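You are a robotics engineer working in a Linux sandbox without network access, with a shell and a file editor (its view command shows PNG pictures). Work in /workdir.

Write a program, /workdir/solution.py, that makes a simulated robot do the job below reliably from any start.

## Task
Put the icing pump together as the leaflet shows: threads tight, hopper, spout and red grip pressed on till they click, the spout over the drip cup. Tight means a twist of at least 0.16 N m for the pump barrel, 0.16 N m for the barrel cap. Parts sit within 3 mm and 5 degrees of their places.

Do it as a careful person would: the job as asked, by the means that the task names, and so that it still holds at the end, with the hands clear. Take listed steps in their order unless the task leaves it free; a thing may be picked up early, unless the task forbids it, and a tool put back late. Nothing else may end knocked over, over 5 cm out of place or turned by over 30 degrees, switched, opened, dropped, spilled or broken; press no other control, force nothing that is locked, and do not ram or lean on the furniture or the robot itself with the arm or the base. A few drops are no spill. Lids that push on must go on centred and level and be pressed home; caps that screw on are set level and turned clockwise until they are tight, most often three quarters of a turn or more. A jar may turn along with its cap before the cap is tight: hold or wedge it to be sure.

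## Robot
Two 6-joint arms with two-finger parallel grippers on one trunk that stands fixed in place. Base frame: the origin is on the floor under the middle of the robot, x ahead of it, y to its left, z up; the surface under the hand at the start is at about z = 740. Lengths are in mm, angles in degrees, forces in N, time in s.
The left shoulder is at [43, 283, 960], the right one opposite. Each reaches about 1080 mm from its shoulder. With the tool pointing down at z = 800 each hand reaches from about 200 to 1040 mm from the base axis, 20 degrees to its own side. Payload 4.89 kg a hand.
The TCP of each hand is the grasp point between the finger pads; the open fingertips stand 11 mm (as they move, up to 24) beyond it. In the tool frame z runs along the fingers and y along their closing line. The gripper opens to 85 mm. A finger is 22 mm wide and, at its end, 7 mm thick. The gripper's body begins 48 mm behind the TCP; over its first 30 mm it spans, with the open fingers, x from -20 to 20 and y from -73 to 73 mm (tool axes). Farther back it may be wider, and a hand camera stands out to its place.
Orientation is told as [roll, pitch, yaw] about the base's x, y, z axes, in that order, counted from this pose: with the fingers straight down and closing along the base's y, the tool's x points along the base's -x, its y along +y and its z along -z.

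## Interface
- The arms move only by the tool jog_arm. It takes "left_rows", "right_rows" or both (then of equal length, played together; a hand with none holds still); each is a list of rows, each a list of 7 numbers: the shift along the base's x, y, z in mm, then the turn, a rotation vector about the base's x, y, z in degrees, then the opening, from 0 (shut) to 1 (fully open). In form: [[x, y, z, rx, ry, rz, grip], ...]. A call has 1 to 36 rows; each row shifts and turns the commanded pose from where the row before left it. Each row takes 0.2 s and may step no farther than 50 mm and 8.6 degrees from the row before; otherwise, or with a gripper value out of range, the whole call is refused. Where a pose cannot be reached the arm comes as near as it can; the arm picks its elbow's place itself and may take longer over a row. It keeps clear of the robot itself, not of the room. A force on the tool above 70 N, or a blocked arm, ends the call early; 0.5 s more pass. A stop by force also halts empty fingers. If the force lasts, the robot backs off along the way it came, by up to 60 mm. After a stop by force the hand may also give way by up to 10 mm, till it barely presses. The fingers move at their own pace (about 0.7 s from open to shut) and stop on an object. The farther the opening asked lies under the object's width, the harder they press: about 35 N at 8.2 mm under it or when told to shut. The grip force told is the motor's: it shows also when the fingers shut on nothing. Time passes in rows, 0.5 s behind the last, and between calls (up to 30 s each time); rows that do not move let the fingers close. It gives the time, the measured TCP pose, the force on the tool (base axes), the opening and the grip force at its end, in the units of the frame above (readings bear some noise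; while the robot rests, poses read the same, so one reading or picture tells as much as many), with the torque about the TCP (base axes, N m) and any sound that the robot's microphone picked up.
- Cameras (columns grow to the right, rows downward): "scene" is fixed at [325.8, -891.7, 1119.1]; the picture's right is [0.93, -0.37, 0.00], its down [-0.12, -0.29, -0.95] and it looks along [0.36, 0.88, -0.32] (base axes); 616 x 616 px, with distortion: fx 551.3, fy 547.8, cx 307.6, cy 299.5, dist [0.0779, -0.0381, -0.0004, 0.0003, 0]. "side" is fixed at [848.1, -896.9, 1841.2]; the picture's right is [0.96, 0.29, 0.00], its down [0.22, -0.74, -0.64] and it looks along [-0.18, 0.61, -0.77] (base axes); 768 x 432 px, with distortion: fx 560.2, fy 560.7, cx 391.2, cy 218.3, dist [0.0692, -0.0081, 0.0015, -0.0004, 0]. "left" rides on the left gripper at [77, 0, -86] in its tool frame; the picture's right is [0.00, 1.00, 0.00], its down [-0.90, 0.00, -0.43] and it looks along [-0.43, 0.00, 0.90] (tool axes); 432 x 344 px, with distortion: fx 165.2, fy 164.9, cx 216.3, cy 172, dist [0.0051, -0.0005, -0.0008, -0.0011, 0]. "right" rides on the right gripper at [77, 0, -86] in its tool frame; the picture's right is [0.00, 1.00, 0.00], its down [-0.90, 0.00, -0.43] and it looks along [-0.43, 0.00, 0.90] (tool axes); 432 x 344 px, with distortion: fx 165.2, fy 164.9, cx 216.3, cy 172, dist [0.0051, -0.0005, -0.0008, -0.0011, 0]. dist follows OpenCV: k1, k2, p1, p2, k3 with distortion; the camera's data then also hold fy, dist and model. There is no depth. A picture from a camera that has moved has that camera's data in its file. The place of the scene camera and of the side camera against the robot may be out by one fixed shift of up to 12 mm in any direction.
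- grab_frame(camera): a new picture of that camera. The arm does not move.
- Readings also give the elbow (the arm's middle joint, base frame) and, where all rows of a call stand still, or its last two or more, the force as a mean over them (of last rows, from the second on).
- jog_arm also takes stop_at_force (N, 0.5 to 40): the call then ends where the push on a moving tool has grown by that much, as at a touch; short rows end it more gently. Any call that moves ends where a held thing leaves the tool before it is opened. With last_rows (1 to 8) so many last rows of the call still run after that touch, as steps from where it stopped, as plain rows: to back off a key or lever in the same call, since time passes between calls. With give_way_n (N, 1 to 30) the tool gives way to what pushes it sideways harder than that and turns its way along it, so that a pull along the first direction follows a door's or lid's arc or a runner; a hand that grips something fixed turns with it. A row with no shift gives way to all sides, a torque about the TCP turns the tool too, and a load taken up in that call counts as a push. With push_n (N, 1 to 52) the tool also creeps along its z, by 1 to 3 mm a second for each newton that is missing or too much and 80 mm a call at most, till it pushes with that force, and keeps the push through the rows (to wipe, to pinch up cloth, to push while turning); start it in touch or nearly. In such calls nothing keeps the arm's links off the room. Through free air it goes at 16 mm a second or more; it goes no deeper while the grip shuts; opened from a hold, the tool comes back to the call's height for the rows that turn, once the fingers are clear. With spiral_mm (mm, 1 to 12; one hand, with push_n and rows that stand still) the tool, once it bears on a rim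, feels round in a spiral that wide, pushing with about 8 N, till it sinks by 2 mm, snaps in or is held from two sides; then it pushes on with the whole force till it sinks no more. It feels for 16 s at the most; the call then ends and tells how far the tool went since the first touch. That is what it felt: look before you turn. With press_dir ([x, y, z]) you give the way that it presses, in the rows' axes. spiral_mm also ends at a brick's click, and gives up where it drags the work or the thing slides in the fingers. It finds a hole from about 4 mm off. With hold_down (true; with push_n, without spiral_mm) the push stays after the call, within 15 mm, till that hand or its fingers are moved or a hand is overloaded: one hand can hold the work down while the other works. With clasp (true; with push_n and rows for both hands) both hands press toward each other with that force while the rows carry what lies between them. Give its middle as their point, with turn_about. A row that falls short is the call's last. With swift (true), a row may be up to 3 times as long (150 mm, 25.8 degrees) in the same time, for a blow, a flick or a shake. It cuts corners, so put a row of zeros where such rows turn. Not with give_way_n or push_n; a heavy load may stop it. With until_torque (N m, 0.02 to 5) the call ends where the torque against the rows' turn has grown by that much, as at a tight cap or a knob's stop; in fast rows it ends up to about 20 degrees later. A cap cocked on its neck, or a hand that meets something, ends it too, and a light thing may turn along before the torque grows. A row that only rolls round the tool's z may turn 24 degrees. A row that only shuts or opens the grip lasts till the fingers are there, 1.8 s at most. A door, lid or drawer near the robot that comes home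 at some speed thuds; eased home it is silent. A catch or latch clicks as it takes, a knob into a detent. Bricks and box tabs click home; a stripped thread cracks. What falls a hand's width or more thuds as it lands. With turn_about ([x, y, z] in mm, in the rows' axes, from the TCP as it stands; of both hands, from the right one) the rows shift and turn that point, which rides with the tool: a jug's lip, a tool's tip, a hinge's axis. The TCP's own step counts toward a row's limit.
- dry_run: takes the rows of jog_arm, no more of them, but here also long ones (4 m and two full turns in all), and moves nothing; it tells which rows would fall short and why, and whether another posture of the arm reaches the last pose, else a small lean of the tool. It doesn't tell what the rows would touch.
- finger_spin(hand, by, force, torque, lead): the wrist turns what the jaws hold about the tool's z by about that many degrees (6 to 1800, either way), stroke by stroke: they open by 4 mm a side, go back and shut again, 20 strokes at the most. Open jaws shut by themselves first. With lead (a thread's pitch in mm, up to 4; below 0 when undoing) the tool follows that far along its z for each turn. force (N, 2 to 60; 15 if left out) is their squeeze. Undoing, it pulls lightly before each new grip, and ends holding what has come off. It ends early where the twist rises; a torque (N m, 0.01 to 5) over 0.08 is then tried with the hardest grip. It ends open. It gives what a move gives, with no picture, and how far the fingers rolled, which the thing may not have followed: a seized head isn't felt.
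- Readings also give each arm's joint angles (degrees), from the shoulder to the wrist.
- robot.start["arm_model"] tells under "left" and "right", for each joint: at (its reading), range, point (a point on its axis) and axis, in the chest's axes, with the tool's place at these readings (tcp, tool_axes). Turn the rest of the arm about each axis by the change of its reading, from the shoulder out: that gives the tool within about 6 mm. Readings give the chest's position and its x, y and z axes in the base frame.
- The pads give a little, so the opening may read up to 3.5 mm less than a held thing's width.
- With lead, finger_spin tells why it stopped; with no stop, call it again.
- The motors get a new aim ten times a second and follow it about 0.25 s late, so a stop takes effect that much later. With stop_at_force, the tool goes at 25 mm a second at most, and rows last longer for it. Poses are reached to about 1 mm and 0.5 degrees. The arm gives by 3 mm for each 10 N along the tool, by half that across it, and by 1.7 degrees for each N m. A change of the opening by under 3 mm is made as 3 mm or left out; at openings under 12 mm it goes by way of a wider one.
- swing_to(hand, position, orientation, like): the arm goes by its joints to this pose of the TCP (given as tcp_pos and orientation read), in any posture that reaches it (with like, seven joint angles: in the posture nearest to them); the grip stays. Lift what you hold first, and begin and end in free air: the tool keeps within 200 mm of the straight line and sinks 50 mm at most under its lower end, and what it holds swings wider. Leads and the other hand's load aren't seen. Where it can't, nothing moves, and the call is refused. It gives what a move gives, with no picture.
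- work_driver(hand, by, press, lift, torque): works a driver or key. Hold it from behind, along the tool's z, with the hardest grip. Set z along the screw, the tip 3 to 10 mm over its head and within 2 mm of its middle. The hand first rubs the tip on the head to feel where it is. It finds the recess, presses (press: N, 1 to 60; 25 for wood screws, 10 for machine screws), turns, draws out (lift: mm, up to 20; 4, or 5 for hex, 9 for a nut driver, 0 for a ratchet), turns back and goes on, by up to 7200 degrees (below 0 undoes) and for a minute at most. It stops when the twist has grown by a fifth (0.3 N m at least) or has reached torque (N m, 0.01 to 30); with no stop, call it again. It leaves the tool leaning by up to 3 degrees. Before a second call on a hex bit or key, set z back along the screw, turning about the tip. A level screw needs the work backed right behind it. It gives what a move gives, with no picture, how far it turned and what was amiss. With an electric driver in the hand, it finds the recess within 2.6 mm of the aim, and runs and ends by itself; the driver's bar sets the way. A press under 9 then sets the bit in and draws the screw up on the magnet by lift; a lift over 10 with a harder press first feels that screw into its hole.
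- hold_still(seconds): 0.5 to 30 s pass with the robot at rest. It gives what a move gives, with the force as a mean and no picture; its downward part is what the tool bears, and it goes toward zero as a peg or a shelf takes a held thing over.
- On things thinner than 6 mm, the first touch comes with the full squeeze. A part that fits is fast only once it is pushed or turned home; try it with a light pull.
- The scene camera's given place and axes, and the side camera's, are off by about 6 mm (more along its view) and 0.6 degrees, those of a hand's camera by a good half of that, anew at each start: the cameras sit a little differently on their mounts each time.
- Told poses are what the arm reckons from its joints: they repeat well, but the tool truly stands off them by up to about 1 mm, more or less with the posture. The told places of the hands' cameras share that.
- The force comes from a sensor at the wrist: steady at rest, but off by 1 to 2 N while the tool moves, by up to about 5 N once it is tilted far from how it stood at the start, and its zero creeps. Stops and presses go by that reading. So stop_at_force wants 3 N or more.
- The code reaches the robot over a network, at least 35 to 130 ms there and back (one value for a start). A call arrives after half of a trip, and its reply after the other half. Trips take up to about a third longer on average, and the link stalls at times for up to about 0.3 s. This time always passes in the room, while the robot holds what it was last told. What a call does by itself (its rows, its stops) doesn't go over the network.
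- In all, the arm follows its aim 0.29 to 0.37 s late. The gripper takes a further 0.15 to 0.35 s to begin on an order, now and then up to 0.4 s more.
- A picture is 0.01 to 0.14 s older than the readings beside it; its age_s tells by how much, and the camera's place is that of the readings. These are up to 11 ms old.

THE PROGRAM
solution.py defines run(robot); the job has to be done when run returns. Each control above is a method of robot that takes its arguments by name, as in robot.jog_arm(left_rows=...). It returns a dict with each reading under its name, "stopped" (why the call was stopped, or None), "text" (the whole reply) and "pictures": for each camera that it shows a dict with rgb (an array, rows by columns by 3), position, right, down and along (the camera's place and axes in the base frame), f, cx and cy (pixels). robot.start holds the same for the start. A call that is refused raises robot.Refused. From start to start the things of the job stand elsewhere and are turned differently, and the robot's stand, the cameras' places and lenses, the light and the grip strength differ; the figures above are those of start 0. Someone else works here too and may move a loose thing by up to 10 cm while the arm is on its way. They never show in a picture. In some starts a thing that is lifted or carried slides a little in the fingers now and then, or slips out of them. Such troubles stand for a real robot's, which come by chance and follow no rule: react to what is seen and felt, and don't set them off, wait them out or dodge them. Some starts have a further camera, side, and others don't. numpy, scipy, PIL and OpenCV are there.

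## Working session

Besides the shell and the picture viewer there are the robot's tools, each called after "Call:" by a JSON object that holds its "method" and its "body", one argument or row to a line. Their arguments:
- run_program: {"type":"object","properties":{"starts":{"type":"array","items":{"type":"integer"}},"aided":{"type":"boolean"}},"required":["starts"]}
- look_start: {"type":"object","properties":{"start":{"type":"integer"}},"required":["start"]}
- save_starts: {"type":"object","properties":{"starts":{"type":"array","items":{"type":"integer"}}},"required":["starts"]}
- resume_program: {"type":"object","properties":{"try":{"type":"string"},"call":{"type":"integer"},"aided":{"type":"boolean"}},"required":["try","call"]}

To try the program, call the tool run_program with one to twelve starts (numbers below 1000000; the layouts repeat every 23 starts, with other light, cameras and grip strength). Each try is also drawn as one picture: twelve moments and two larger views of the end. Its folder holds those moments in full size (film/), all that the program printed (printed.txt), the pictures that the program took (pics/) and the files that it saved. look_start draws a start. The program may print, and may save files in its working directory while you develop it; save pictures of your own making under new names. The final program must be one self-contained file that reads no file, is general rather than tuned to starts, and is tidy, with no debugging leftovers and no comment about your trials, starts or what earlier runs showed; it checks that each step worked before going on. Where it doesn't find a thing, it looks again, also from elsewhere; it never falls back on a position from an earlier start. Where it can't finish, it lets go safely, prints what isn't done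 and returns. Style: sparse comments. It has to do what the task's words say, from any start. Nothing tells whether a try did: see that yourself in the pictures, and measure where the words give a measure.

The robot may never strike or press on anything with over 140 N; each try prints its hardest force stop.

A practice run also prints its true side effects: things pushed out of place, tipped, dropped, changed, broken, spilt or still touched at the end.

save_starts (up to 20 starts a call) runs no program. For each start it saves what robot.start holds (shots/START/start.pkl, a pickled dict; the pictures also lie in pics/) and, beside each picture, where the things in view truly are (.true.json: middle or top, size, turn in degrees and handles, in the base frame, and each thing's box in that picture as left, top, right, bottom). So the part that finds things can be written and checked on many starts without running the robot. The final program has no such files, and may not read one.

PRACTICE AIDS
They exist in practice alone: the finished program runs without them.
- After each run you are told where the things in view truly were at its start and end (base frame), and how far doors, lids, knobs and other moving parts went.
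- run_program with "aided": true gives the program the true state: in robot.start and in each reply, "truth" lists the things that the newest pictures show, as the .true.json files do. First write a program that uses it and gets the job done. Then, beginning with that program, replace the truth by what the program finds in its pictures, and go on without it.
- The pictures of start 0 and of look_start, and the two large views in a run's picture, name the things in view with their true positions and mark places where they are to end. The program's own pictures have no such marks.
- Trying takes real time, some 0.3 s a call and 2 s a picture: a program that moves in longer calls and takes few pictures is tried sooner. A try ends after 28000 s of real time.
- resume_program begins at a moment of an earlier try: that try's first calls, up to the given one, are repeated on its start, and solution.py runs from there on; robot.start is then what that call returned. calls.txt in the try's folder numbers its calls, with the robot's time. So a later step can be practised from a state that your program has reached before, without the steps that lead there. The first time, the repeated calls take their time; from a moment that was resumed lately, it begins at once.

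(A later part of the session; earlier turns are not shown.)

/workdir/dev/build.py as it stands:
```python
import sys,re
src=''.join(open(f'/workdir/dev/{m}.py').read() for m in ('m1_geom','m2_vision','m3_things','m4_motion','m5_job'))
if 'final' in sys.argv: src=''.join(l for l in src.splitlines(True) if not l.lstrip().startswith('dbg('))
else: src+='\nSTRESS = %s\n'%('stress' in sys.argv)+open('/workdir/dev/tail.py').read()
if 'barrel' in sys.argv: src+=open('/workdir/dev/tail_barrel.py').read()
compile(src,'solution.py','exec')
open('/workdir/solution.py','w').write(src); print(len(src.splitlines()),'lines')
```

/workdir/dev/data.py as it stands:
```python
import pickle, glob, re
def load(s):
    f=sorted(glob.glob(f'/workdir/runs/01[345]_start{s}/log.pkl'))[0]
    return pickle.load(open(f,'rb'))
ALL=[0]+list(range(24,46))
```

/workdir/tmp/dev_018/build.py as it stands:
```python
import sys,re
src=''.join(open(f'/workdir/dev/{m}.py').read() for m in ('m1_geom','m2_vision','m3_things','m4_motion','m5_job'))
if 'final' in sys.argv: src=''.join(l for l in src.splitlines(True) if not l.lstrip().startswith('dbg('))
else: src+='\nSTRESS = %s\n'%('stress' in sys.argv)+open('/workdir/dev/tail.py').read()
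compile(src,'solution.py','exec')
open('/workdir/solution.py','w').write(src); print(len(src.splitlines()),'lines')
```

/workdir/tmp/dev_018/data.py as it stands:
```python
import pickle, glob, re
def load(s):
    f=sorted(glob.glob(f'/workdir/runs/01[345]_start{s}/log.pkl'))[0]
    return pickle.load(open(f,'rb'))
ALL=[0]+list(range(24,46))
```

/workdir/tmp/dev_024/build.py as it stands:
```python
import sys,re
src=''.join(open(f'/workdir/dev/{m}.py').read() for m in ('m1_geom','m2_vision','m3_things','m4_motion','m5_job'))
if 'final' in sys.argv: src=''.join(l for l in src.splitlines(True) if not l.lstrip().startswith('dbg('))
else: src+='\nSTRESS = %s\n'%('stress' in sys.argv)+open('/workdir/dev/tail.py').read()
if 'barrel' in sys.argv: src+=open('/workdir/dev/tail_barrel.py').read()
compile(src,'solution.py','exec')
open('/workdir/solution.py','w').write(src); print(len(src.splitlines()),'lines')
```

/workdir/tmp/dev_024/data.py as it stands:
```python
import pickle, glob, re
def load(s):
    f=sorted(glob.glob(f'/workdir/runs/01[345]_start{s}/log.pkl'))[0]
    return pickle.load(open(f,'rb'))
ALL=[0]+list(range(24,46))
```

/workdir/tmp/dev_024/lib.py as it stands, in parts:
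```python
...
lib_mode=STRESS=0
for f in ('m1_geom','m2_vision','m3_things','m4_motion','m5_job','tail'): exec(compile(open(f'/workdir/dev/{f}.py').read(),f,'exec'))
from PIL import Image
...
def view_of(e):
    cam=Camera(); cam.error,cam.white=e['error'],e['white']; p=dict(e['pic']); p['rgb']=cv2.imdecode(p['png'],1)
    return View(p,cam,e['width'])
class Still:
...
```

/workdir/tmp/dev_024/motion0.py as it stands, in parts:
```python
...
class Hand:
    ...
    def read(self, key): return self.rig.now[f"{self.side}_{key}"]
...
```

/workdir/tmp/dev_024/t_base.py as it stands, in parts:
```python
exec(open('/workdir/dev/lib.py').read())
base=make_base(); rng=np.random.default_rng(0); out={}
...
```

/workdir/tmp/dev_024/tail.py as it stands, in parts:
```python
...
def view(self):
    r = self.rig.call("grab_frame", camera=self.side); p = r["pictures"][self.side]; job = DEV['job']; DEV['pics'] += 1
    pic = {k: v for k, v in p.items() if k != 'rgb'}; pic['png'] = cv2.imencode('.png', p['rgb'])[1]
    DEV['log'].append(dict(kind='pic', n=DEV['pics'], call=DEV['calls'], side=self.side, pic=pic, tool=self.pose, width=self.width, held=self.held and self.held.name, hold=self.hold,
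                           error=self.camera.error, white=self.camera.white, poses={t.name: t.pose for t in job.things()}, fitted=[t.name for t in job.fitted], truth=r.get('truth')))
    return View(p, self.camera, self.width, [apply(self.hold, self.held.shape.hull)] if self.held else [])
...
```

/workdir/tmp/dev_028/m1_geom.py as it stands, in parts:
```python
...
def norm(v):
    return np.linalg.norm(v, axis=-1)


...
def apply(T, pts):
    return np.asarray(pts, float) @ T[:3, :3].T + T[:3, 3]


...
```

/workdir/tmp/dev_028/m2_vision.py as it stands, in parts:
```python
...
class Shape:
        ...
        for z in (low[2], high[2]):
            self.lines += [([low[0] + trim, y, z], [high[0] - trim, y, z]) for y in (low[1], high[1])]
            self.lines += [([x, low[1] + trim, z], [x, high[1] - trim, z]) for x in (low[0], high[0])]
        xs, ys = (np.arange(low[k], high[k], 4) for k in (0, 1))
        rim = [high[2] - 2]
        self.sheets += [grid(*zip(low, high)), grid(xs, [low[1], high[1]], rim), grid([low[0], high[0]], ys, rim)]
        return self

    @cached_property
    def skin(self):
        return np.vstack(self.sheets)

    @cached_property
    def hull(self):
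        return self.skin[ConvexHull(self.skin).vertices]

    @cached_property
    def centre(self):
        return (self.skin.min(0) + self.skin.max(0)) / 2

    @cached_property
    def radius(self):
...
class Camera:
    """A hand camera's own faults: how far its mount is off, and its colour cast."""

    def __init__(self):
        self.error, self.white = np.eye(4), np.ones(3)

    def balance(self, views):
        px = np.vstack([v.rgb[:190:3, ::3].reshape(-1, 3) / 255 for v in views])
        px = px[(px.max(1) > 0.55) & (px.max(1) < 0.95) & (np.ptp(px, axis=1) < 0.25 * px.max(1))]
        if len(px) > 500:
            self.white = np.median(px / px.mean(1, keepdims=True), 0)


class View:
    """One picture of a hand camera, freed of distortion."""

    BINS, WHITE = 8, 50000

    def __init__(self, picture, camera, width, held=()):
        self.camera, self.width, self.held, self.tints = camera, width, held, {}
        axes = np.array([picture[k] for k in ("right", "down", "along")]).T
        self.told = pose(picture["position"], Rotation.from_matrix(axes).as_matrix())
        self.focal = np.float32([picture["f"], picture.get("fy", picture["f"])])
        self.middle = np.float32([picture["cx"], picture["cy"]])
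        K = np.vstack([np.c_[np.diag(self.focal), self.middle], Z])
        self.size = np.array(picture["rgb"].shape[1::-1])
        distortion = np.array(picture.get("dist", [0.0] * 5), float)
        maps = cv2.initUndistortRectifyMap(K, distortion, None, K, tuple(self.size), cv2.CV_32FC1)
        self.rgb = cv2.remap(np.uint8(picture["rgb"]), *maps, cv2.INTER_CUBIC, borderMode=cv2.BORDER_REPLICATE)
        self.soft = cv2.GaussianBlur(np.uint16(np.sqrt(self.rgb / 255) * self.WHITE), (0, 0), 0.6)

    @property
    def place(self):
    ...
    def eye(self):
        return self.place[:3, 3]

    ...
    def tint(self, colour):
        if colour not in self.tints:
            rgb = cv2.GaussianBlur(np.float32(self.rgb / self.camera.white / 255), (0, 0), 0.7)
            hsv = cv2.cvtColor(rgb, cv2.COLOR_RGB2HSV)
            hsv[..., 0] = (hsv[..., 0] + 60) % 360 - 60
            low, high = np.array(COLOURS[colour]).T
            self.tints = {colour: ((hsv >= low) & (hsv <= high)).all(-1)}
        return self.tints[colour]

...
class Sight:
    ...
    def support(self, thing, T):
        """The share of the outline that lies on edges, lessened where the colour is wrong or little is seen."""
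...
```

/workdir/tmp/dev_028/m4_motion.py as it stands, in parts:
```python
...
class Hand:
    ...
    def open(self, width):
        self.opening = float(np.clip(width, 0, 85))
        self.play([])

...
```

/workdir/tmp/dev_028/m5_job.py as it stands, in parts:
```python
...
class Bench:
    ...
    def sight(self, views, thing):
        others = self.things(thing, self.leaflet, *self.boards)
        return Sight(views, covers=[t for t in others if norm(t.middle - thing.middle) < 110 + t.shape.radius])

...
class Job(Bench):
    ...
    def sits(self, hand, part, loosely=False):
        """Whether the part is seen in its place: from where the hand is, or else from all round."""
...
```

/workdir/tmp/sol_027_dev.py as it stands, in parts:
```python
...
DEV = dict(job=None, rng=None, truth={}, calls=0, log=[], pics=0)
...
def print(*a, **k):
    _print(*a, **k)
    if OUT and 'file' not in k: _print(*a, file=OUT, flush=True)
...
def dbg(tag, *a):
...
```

```bash
cd /workdir && python - <<'E'
def rep(f,a,b):
    s=open(f'dev/{f}.py').read(); assert s.count(a)==1,(f,a,s.count(a)); open(f'dev/{f}.py','w').write(s.replace(a,b))
rep('m2_vision','''    """A hand camera's own faults: how far its mount is off, and its colour cast."""

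    def __init__(self):
        self.error, self.white = np.eye(4), np.ones(3)

    def balance(self, views):
        px = np.vstack([v.rgb[:190:3, ::3].reshape(-1, 3) / 255 for v in views])
        px = px[(px.max(1) > 0.55) & (px.max(1) < 0.95) & (np.ptp(px, axis=1) < 0.25 * px.max(1))]
        if len(px) > 500:
            self.white = np.median(px / px.mean(1, keepdims=True), 0)
''','''    """A hand camera's own faults: how far its mount is off, its colour cast and its exposure."""

    def __init__(self):
        self.error, self.white, self.exposure = np.eye(4), np.array([1.06, 1.0, 0.94]), 1.0

    def balance(self, views):
        """Takes the grey table, which fills most of these views, as the standard of colour and brightness."""
        px = np.vstack([v.rgb[:190:3, ::3].reshape(-1, 3) / 255 for v in views])
        px = px[px.max(1) > 0.5 * np.percentile(px.max(1), 70)]
        for spread in (0.27, 0.2, 0.15):
            grey = px[np.ptp(px / self.white, axis=1) < spread * (px / self.white).max(1)]
            share = grey.max(1) / np.median(grey.max(1))
            unburnt = grey[(share > 0.8) & (share < 1.45) & (grey.max(1) < 0.97)]
            if len(unburnt) > 500:
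                self.white = np.median(unburnt / unburnt.mean(1, keepdims=True), 0)
                self.exposure = max(np.median((grey / self.white).mean(1)) / 0.68, 0.4)
''')
rep('m2_vision','BINS, WHITE = 8, 50000','BINS, WHITE = 8, 40000')
rep('m2_vision','''        self.soft = cv2.GaussianBlur(np.uint16(np.sqrt(self.rgb / 255) * self.WHITE), (0, 0), 0.6)

''','''
    @cached_property
    def soft(self):
        return cv2.GaussianBlur(np.uint16(np.sqrt(self.rgb / 255 / min(self.camera.exposure, 1)) * self.WHITE), (0, 0), 0.6)

''')
rep('m2_vision','''            rgb = cv2.GaussianBlur(np.float32(self.rgb / self.camera.white / 255), (0, 0), 0.7)
            hsv = cv2.cvtColor(rgb, cv2.COLOR_RGB2HSV)
''','''            white = self.camera.white * self.camera.exposure
            rgb = np.minimum(self.rgb / 255 / white, 1 / white.max())  # what is burnt out stays white
            hsv = cv2.cvtColor(cv2.GaussianBlur(np.float32(rgb), (0, 0), 0.7), cv2.COLOR_RGB2HSV)
''')
s=open('dev/tail.py').read(); s=s.replace("white=self.camera.white,","white=self.camera.white, exposure=self.camera.exposure,"); open('dev/tail.py','w').write(s)
s=open('dev/lib.py').read(); s=s.replace("cam.error,cam.white=e['error'],e['white'];","cam.error,cam.white,cam.exposure=e['error'],e['white'],e.get('exposure',1.0);").replace("f'/workdir/dev/{f}.py'","os.environ.get('SRC','/workdir/dev')+f'/{f}.py' if f!='tail' else '/workdir/dev/tail.py'"); open('dev/lib.py','w').write(s)
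E
grep -n "dbg(" dev/m5_job.py | cut -c1-150; cat dev/par.sh; sed -n 1,60p runs/027_start279/dbg.txt | cut -c1-200
```

```text
77:        dbg("flat", thing, T, support)
87:        dbg("leaflet", self.leaflet, self.leaflet.pose, sight.support(self.leaflet, self.leaflet.pose))
111:            dbg("calibrated", self.base, self.base.pose, sight.support(self.base, self.base.pose), hand.camera.error[:3, 3], turn_of(hand.camera.e
127:        dbg("guess", part, fits[0][1], [round(f[0], 2) for f in fits])
149:        dbg("track" if thorough else "neighbour", part, T, [round(f[0], 2) for f in fits], flat)
197:            dbg("base", self.base, T, sight.support(self.base, T), (T - self.base.pose)[:2, 3])
208:        dbg("hover base", self.base, T, sight.support(self.base, T), (T - self.base.pose)[:2, 3], self.base.moved(self.base.pose, T))
223:        dbg("in hand", part, U, sight.support(part, T), merit, (U - T)[:3, 3] @ tool[:3, :3], turn_of(U[:3, :3] @ T[:3, :3].T) @ tool[:3, :3], par
226:            dbg("SLID")
300:        dbg("pre-grasp", part, T, sight.support(part, T), (T - part.pose)[:3, 3])
312:        dbg("gripped", hand.width, hand.rig.now[hand.side + "_grip_force"])
334:        dbg("set down", hand.held, hand.pose @ hand.hold, (hand.pose - T)[:3, 3])
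350:            dbg("plan", hand.side, grasp and (round(grasp.cost, 1), grasp.hold, grasp.opening, grasp.seats, angle(grasp.tool[:3, 2], -Z), tilt_of(
384:            dbg("down", left(), (inverse(tool(seat.rest) @ hand.hold) @ hand.pose @ hand.hold)[:2, 3])
389:                dbg("SPIRAL", left(), (inverse(tool(seat.rest) @ hand.hold) @ hand.pose @ hand.hold)[:2, 3])
417:                dbg("spun", reply["stopped"], rolled, hand.pose[2, 3] - T[2, 3], hand.width)
435:                dbg("pushed", force, self.rig.snaps, hand.pose[2, 3], hand.width)
444:        dbg("touch", (hand.pose - T)[:3, 3])
460:            dbg("sits", part, T, again, sight.support(part, T), (inverse(home) @ T)[:3, 3], off, lean)
525:                dbg("=====", part.name)
export OMP_NUM_THREADS=1 OPENBLAS_NUM_THREADS=1
python $1 0 24 25 26 27 28 29 30 31 32 33 34 > tmp/pa.txt 2>&1 & python $1 35 36 37 38 39 40 41 42 43 44 45 > tmp/pb.txt 2>&1; wait; cat tmp/pa.txt tmp/pb.txt
  [34 p16 65s] flat base [714.5  97.4 773.5] t0 {err [ 0.5 -0.6 -3.5] 0} 0.46
  [34 p16 65s] flat leaflet [995.5  73.4 871.5] t0 {err [-1.5  9.4 -1.5] 0} 0.44
  [50 p24 100s] calibrated base [713.5  98.1 780.4] t0 {err [-0.5  0.1  3.4] 0} 0.69 [0.01 2.74 0.63] [ 0.23  0.05 -0.09]
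  [67 p32 140s] calibrated base [713.7  98.4 780.4] t0 {err [-0.3  0.4  3.4] 0} 0.67 [-2.54 -4.43  5.54] [ 0.02 -0.09  0.27]
  [67 p32 140s] leaflet leaflet [995.8  63.4 871.5] t0 {err [-1.2 -0.6 -1.5] 0} 0.56
  [67 p32 140s] flat barrel board [ 695.  -207.1  755.7] t0 {err [-0.   0.9 -0.3] 0} 0.61
  [67 p32 140s] flat hopper board [712.6 382.1 750.7] t0 {err [-0.4  0.1 -0.3] 0} 0.61
  [67 p32 140s] guess ring [707.6 503.8 754.3] t0 {err [-0.4 -0.2  0.3] 0} [0.89 0.88 0.23 0.23 0.22 0.13]
  [67 p32 140s] guess collar [ 596.8 -231.   756.9] t0 {err [-0.2  1.  -0.1] 0} [0.77 0.27 0.26 0.25 0.24 0.24]
  [67 p32 140s] guess outlet valve [698.7 265.  768.8] t0 {err [-0.3 -0.  -0.2] 0} [0.66 0.66 0.32 0.31 0.25 0.18]
  [67 p32 140s] guess grip [ 570.4 -392.   755. ] t0 {err [ 0.4  1.  -0. ] 0} [0.81 0.81 0.43 0.42 0.36 0.33]
  [67 p32 140s] guess inlet valve [586.8 295.8 768.8] t0 {err [-0.2 -0.2 -0.2] 0} [0.73 0.25 0.23 0.17 0.16 0.08]
  [67 p32 140s] guess cap [560.2 -93.5 757.9] t0 {err [ 0.2  0.5 -0.1] -4} [0.68 0.46 0.35 0.20 0.11 0.04]
  [67 p32 140s] guess lid [544.5 418.7 760.9] t9 {err [-0.5 -0.3 -0.1] -0} [0.43 0.32 0.26 0.19 0.18 0.18]
  [67 p32 140s] guess hopper [795.4 394.6 794.1] t0 {err [-0.6 -0.4  0.1] 0} [0.66 0.23 0.19 0.15 0.13 0.12]
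  [67 p32 140s] guess cup [796.8 306.6 765. ] t0 {err [-0.2 -0.4  0. ] 0} [0.84 0.61 0.46 0.35 0.26 0.24]
  [67 p32 140s] guess piston [ 662.5 -268.   799.7] t0 {err [-0.5  1.  -0.3] 0} [0.72 0.41 0.32 0.30 0.10 0.06]
  [67 p32 140s] guess barrel [ 837.8 -189.4  769.2] t79 {err [-0.2  0.6  0.2] 1} [0.46 0.36 0.21 0.14 0.11 0.08]
  [67 p32 140s] guess spout [ 807.9 -339.9  755.4] t101 {err [0.9 0.1 0.4] -3} [0.55 0.47 0.29 0.18 0.12 0.03]
  [67 p32 140s] ===== barrel
  [73 p35 183s] track barrel [ 837.8 -189.3  769. ] t79 {err [-0.2  0.7 -0. ] 1} [0.46 0.46 0.25 0.16 0.10 0.25] False
  [73 p35 183s] neighbour spout [ 807.3 -338.8  755.9] t103 {err [0.3 1.2 0.9] -1} [0.52] False
  [73 p35 183s] plan right [-3.20 [40 17 75 0 None 0] 56 False 55.00 156.34 [ 740.   -136.97  750.  ] 0.00]
  [76 p36 192s] pre-grasp barrel [ 837.8 -189.4  769.1] t79 {err [-0.2  0.6  0.1] 1} 0.54 [ 0.02 -0.22  0.24]
  [79 p36 199s] gripped 39.20 38.10
  [82 p37 209s] in hand barrel [ 738.7 -137.   799.9] t1 {err [-1.3 -0.  -0.1] -0} 0.33 0.49 [-0.07 -0.05 -0.4 ] [-0.01  0.33 -0.02] 0.86
  [83 p37 212s] set down barrel [ 739.8 -137.4  787.7] t0 {err [-0.2  0.6 -0.3] 0} [-0.19 -0.45  0.17]
  [92 p40 231s] track barrel [ 739.9 -136.9  787.5] t0 {err [-0.1  1.1  0.5] 0} [0.61 0.62 0.35 0.10 0.07 0.37] True
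  [92 p40 231s] neighbour piston [ 662.9 -267.7  799.8] t0 {err [-0.1  1.3 -0.2] 0} [0.62] True
  [92 p40 231s] plan right [-12.00 [40 17 75 0 None 0] 56 True 0.00 180.00 [694.31  73.47 796.  ] 0.01]
  [95 p41 240s] pre-grasp barrel [ 740.6 -137.6  787.5] t0 {err [0.6 0.4 0.5] 0} 0.43 [ 0.63 -0.64  0.  ]
  [98 p41 246s] gripped 39.60 38.50
  [101 p42 254s] hover base base [713.9  98.2 780.4] t0 {err [-0.1  0.2  3.4] 0} 0.56 [ 0.16 -0.19] 0.53
  [101 p42 254s] in hand barrel [694.2  73.6 859.4] t1 {err [-0.8  0.6  0.4] 1} 0.47 0.48 [ 0.4  -0.   -0.07] [-0.    0.43 -0.  ] 0.47
  [103 p42 258s] down 0.44 [-0.33  0.36]
  [109 p42 344s] spun the twist at the wrist rose to the torque asked for 1063.00 -4.78 58.40
  [111 p42 347s] ===== piston
  [118 p45 363s] track piston [ 662.7 -267.9  799.8] t0 {err [-0.3  1.1 -0.2] 0} [0.74 0.74 0.74 0.14 0.11 0.03] True
  [118 p45 363s] neighbour collar [ 596.8 -230.9  757. ] t0 {err [-0.2  1.1 -0. ] 0} [0.75] True
  [118 p45 363s] neighbour grip [ 570.6 -391.7  755. ] t0 {err [0.6 1.3 0. ] 0} [0.64] True
  [118 p45 363s] neighbour spout [ 807.6 -340.1  754.2] t102 {err [ 0.6 -0.1 -0.8] -2} [0.38] False
  [118 p45 363s] plan right [-7.60 [7.80 17 99 0 None 0] 23.80 True 0.00 180.00 [694.31  73.47 800.  ] 0.01]
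  [121 p46 370s] pre-grasp piston [ 662.5 -267.9  799.8] t0 {err [-0.5  1.1 -0.2] 0} 0.53 [-0.26  0.01 -0.  ]
  [124 p46 376s] gripped 8.00 39.00
  [127 p47 384s] hover base base [713.1  98.1 780.4] t0 {err [-0.9  0.1  3.4] 0} 0.65 [-0.67 -0.32] 0.99
  [127 p47 384s] in hand piston [694.   75.3 938.2] t1 {err [-1.   0.3  0.2] 1} 0.43 0.46 [ 0.99 -0.   -0.93] [ 0.   -0.48 -0.  ] 2.06
  [130 p47 395s] down 0.01 [0.54 0.04]
  [133 p48 398s] sits piston [694.   73.6 847.4] t0 {err [-0.   0.6 -2.6] 0} False 0.22 [ 0.38  0.16 -2.35] 2.37 0.18
  [133 p48 398s] ===== cap
  [140 p51 414s] track cap [560.1 -93.6 757.5] t5 {err [ 0.1  0.4 -0.5] 1} [0.77 0.77 0.72 0.42 0.05 0.42] False
  [140 p51 414s] neighbour collar [ 596.5 -231.   756.9] t0 {err [-0.5  1.  -0.1] 0} [0.71] True
  [140 p51 414s] plan right [-10.50 [49.60 0 16 0 None 0] 65.60 True 0.00 175.14 [694.32  73.48 861.  ] 0.01]
  [143 p52 422s] pre-grasp cap [560.2 -93.6 757.5] t5 {err [ 0.2  0.4 -0.5] 1} 0.68 [ 0.15 -0.1  -0.06]
  [146 p52 429s] gripped 49.60 38.50
  [149 p53 436s] hover base base [713.2  97.8 780.4] t0 {err [-0.8 -0.2  3.4] 0} 0.68 [-0.51 -0.6 ] 1.53
  [149 p53 436s] in hand cap [693.2  73.7 930.4] t1 {err [ 0.2 -0.3 -0.6] -1} 0.49 0.50 [ 0.36  0.04 -0.24] [-0.    1.07  0.  ] 0.79
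  [151 p53 443s] down 0.43 [0.53 0.01]
  [157 p53 521s] spun None 1020.00 -4.43 74.00
  [158 p53 547s] spun the twist at the wrist rose to the torque asked for 1058.00 -4.13 74.00
  [160 p53 550s] ===== collar
```

```bash
cd /workdir && cat > dev/t_pert.py <<'E'
from lib import *
import glob,collections
rng=np.random.default_rng(0)
def gain(g): return lambda im: np.uint8(np.clip(im*np.array(g)+rng.normal(size=im.shape[:2]+(1,))*1.5,0,255))
PERT={'none':lambda im:im,'dim':gain([.58]*3),'bright':gain([1.3]*3),'yellow':gain([1.06,1.04,.8]),'blue':gain([.92,1,1.1]),'hotwarm':gain([1.28,1.2,1.05]),'blur':lambda im:cv2.GaussianBlur(im,(0,0),0.6)}
def pview(e,cam,f):
    p=dict(e['pic']); p['rgb']=f(cv2.imdecode(p['png'],1)); c=Camera(); c.__dict__.update(cam.__dict__); c.error=e['error']; return View(p,c,e['width'])
if __name__=='__main__':
  res=collections.defaultdict(list)
  for r in sys.argv[1].split(','):
    d=pickle.load(open(f'/workdir/runs/{r}/log.pkl','rb')); pics={e['n']:e for e in d['log'] if e['kind']=='pic'}; job=DEV['job']=Job(Still(d['start']))
    allt={t.name:t for t in (job.base,job.leaflet,*job.boards,*job.parts.values())}
    for pn,f in PERT.items():
        cams={}
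        for s in('right','left'):
            cams[s]=Camera(); cams[s].balance([pview(e,cams[s],f) for e in list(pics.values())[:16] if e['side']==s])
        for e in d['log']:
            if e['kind']=='est' and e['tag'] in('track','sits','base'):
                n=e['pics']; last=pics[n]
                for t in allt.values(): t.pose=last['poses'].get(t.name)
                th=allt[e['name']]; th.pose=e['T']
                if e['truth'] is None or (th.name!='base' and norm(apply(e['T'],[0,-32.5,39.5] if th.name=='spout' else th.shape.centre)-e['truth']['centre'])>4): continue
                single=e['tag']=='sits' and last['width']<80
                V=[pview(pics[k],cams[pics[k]['side']],f) for k in ([n] if single else [n-2,n-1,n])]
                s=job.sight(V,th).support(th,e['T'])
                res[e['tag']+('1' if single else ''),th.name,pn].append(s/(th.sure*(0.5 if e['tag']=='sits' else 1)))
  print('%-22s'%'',*['%-14s'%p for p in PERT])
  for k in sorted({k[:2] for k in res}):
    print('%-22s'%(' '.join(k)),*['%.2f %.2f %d    '%(min(v),np.median(v),sum(np.array(v)<1)) for p in PERT for v in [res[k+(p,)]]],len(res[k+('none',)]))
E
R=027_start278,027_start280,027_start283,027_start287,027_start293,027_start294,024_start230,024_start239,024_start246,024_start249
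cd dev; export OMP_NUM_THREADS=1 OPENBLAS_NUM_THREADS=1
(SRC=/workdir/tmp/dev_028 timeout 570 python t_pert.py $R > ../tmp/pa.txt 2>&1 &  timeout 570 python t_pert.py $R > ../tmp/pb.txt 2>&1; wait); cat ../tmp/pa.txt ../tmp/pb.txt
```

```text
                       none           dim            bright         yellow         blue           hotwarm        blur          
base base              1.26 1.61 0     1.22 1.57 0     1.26 1.59 0     1.25 1.62 0     1.25 1.62 0     1.27 1.62 0     1.19 1.54 0     33
sits inlet valve       2.03 2.08 0     1.90 1.95 0     2.07 2.08 0     2.07 2.07 0     2.10 2.10 0     2.05 2.07 0     1.91 1.91 0     2
sits lid               3.75 3.75 0     3.56 3.56 0     3.30 3.30 0     3.77 3.77 0     3.78 3.78 0     3.58 3.58 0     3.58 3.58 0     1
sits outlet valve      1.46 1.46 0     1.44 1.44 0     1.44 1.44 0     1.51 1.51 0     1.44 1.44 0     1.46 1.46 0     1.40 1.40 0     1
sits piston            2.42 2.42 0     0.30 0.30 1     2.48 2.48 0     2.40 2.40 0     2.43 2.43 0     2.51 2.51 0     2.14 2.14 0     1
sits1 collar           2.43 3.20 0     2.36 3.14 0     1.62 3.15 0     0.00 2.88 3     2.43 3.22 0     0.28 3.15 1     2.46 3.15 0     10
sits1 cup              3.21 3.70 0     1.08 1.55 0     3.21 3.66 0     0.00 0.00 6     3.20 3.67 0     3.23 3.66 0     3.01 3.52 0     10
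sits1 inlet valve      1.50 1.84 0     1.40 1.77 0     1.54 1.94 0     1.46 1.86 0     1.39 1.87 0     1.60 1.80 0     1.25 1.72 0     9
sits1 lid              2.88 4.31 0     2.57 4.13 0     2.50 4.20 0     0.00 0.00 6     2.83 4.28 0     2.69 4.20 0     2.63 4.12 0     10
sits1 outlet valve     0.92 1.56 1     0.88 1.55 1     0.88 1.57 1     0.94 1.33 1     0.88 1.60 1     1.02 1.66 0     0.75 1.26 4     10
sits1 piston           0.99 1.81 1     0.00 0.00 10     1.45 1.80 0     0.00 1.25 4     1.00 1.81 1     0.40 1.59 1     0.91 1.56 1     10
sits1 ring             2.56 3.29 0     1.94 2.67 0     2.53 3.26 0     0.00 2.66 3     2.63 3.25 0     2.55 3.28 0     2.32 3.11 0     10
track barrel           1.52 1.94 0     1.32 1.78 0     1.52 1.86 0     0.29 1.81 1     1.49 1.93 0     0.36 1.80 2     1.31 1.73 0     21
track cap              1.80 2.11 0     1.74 2.09 0     1.23 1.97 0     0.37 1.91 2     1.78 2.11 0     0.07 2.10 1     1.75 2.05 0     13
track collar           1.61 1.97 0     1.59 1.91 0     1.43 1.77 0     0.26 1.70 3     1.59 1.97 0     1.45 1.89 0     1.60 1.91 0     14
track cup              1.65 2.07 0     0.44 0.71 9     1.64 2.03 0     0.00 0.00 6     1.64 2.07 0     1.63 2.05 0     1.53 1.96 0     10
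track grip             1.98 2.12 0     1.95 2.08 0     2.00 2.10 0     1.98 2.09 0     1.99 2.12 0     1.98 2.10 0     1.93 2.08 0     10
track hopper           1.59 1.85 0     1.40 1.71 0     1.61 1.86 0     0.00 0.00 6     1.59 1.85 0     1.62 1.87 0     1.50 1.73 0     10
track inlet valve      1.33 1.64 0     1.28 1.60 0     1.33 1.64 0     1.33 1.64 0     1.32 1.63 0     1.35 1.66 0     1.27 1.58 0     14
track lid              2.12 2.28 0     2.01 2.20 0     1.66 2.07 0     0.00 1.07 6     2.12 2.28 0     1.93 2.22 0     2.07 2.21 0     12
track outlet valve     1.17 1.57 0     1.02 1.35 0     1.20 1.60 0     1.13 1.53 0     1.18 1.56 0     1.20 1.58 0     1.08 1.43 0     10
track piston           1.59 1.81 0     1.53 1.77 0     1.53 1.74 0     0.00 1.61 3     1.58 1.81 0     0.12 1.69 1     1.51 1.70 0     10
track ring             1.92 2.18 0     1.84 2.13 0     1.92 2.16 0     0.00 2.10 3     1.90 2.16 0     1.94 2.19 0     1.87 2.11 0     10
track spout            1.58 2.00 0     1.40 1.88 0     1.60 2.06 0     0.31 1.80 3     1.58 1.99 0     0.37 1.95 1     1.42 1.79 0     23
                       none           dim            bright         yellow         blue           hotwarm        blur          
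base base              1.26 1.61 0     1.27 1.61 0     1.26 1.59 0     1.26 1.63 0     1.26 1.62 0     1.27 1.62 0     1.20 1.54 0     33
sits inlet valve       2.03 2.09 0     1.98 2.09 0     2.07 2.08 0     2.08 2.09 0     2.10 2.11 0     2.05 2.07 0     1.91 1.92 0     2
sits lid               3.76 3.76 0     3.79 3.79 0     3.30 3.30 0     3.79 3.79 0     3.79 3.79 0     3.58 3.58 0     3.60 3.60 0     1
sits outlet valve      1.46 1.46 0     1.51 1.51 0     1.44 1.44 0     1.51 1.51 0     1.44 1.44 0     1.46 1.46 0     1.41 1.41 0     1
sits piston            2.42 2.42 0     2.39 2.39 0     2.48 2.48 0     2.41 2.41 0     2.43 2.43 0     2.51 2.51 0     2.14 2.14 0     1
sits1 collar           2.43 3.20 0     2.38 3.17 0     1.89 3.15 0     2.39 3.18 0     2.43 3.22 0     1.94 3.15 0     2.46 3.15 0     10
sits1 cup              3.22 3.70 0     3.20 3.71 0     3.21 3.66 0     3.22 3.67 0     3.21 3.71 0     3.23 3.66 0     3.02 3.52 0     10
sits1 inlet valve      1.50 1.86 0     1.51 1.89 0     1.54 1.94 0     1.47 1.88 0     1.40 1.89 0     1.60 1.80 0     1.26 1.74 0     9
sits1 lid              2.93 4.33 0     2.91 4.27 0     2.50 4.20 0     2.86 4.36 0     2.87 4.31 0     2.69 4.29 0     2.67 4.15 0     10
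sits1 outlet valve     0.92 1.56 1     0.96 1.64 1     0.88 1.57 1     0.95 1.68 1     0.88 1.61 1     1.02 1.66 0     0.75 1.26 4     10
sits1 piston           0.99 1.81 1     1.02 1.80 0     1.34 1.73 0     1.20 1.80 0     1.00 1.81 1     1.36 1.86 0     0.91 1.56 1     10
sits1 ring             2.56 3.29 0     2.57 3.26 0     2.53 3.26 0     2.60 3.28 0     2.63 3.25 0     2.55 3.28 0     2.32 3.11 0     10
track barrel           1.52 1.95 0     1.47 1.92 0     1.52 1.86 0     1.50 1.93 0     1.49 1.93 0     1.55 1.86 0     1.31 1.73 0     21
track cap              1.80 2.11 0     1.79 2.11 0     1.80 2.12 0     1.77 2.11 0     1.78 2.11 0     1.79 2.10 0     1.75 2.05 0     13
track collar           1.62 1.97 0     1.62 1.93 0     1.43 1.85 0     1.63 1.94 0     1.59 1.97 0     1.45 1.89 0     1.60 1.91 0     14
track cup              1.65 2.07 0     1.63 2.05 0     1.64 2.03 0     1.66 2.07 0     1.65 2.07 0     1.63 2.05 0     1.53 1.96 0     10
track grip             1.98 2.12 0     1.98 2.09 0     2.00 2.10 0     1.98 2.09 0     1.99 2.12 0     1.98 2.10 0     1.93 2.08 0     10
track hopper           1.60 1.86 0     1.56 1.84 0     1.61 1.86 0     1.58 1.85 0     1.60 1.85 0     1.62 1.87 0     1.51 1.74 0     10
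track inlet valve      1.33 1.64 0     1.33 1.64 0     1.33 1.64 0     1.33 1.65 0     1.32 1.63 0     1.35 1.66 0     1.27 1.58 0     14
track lid              2.13 2.30 0     2.12 2.30 0     1.66 2.07 0     2.07 2.28 0     2.12 2.30 0     1.93 2.22 0     2.08 2.23 0     12
track outlet valve     1.17 1.57 0     1.15 1.49 0     1.20 1.60 0     1.13 1.54 0     1.18 1.56 0     1.20 1.58 0     1.08 1.43 0     10
track piston           1.59 1.81 0     1.57 1.80 0     1.53 1.74 0     1.57 1.80 0     1.59 1.81 0     1.56 1.78 0     1.51 1.70 0     10
track ring             1.92 2.18 0     1.90 2.16 0     1.92 2.16 0     1.92 2.20 0     1.90 2.16 0     1.94 2.19 0     1.88 2.11 0     10
track spout            1.58 2.00 0     1.54 2.01 0     1.60 2.06 0     1.55 1.99 0     1.58 2.00 0     1.59 2.04 0     1.42 1.80 0     23
```

```bash
cd /workdir && cat > dev/tail_sits.py <<'E'
_fit = Job.fit
def fit(self, part, attempt, snaps):
    _fit(self, part, attempt, snaps)
    T = part.pose; on = self.fitted.pop(part)
    dbg('EXTRA', self.sits(self.base_seen_by, part, loosely=True))
    part.pose = T; self.fitted[part] = on
Job.fit = fit
E
sed -i "s#^if 'barrel' in sys.argv.*#if 'sits' in sys.argv: src+=open('/workdir/dev/tail_sits.py').read()#" dev/build.py && python dev/build.py sits
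```

```text
1735 lines
```

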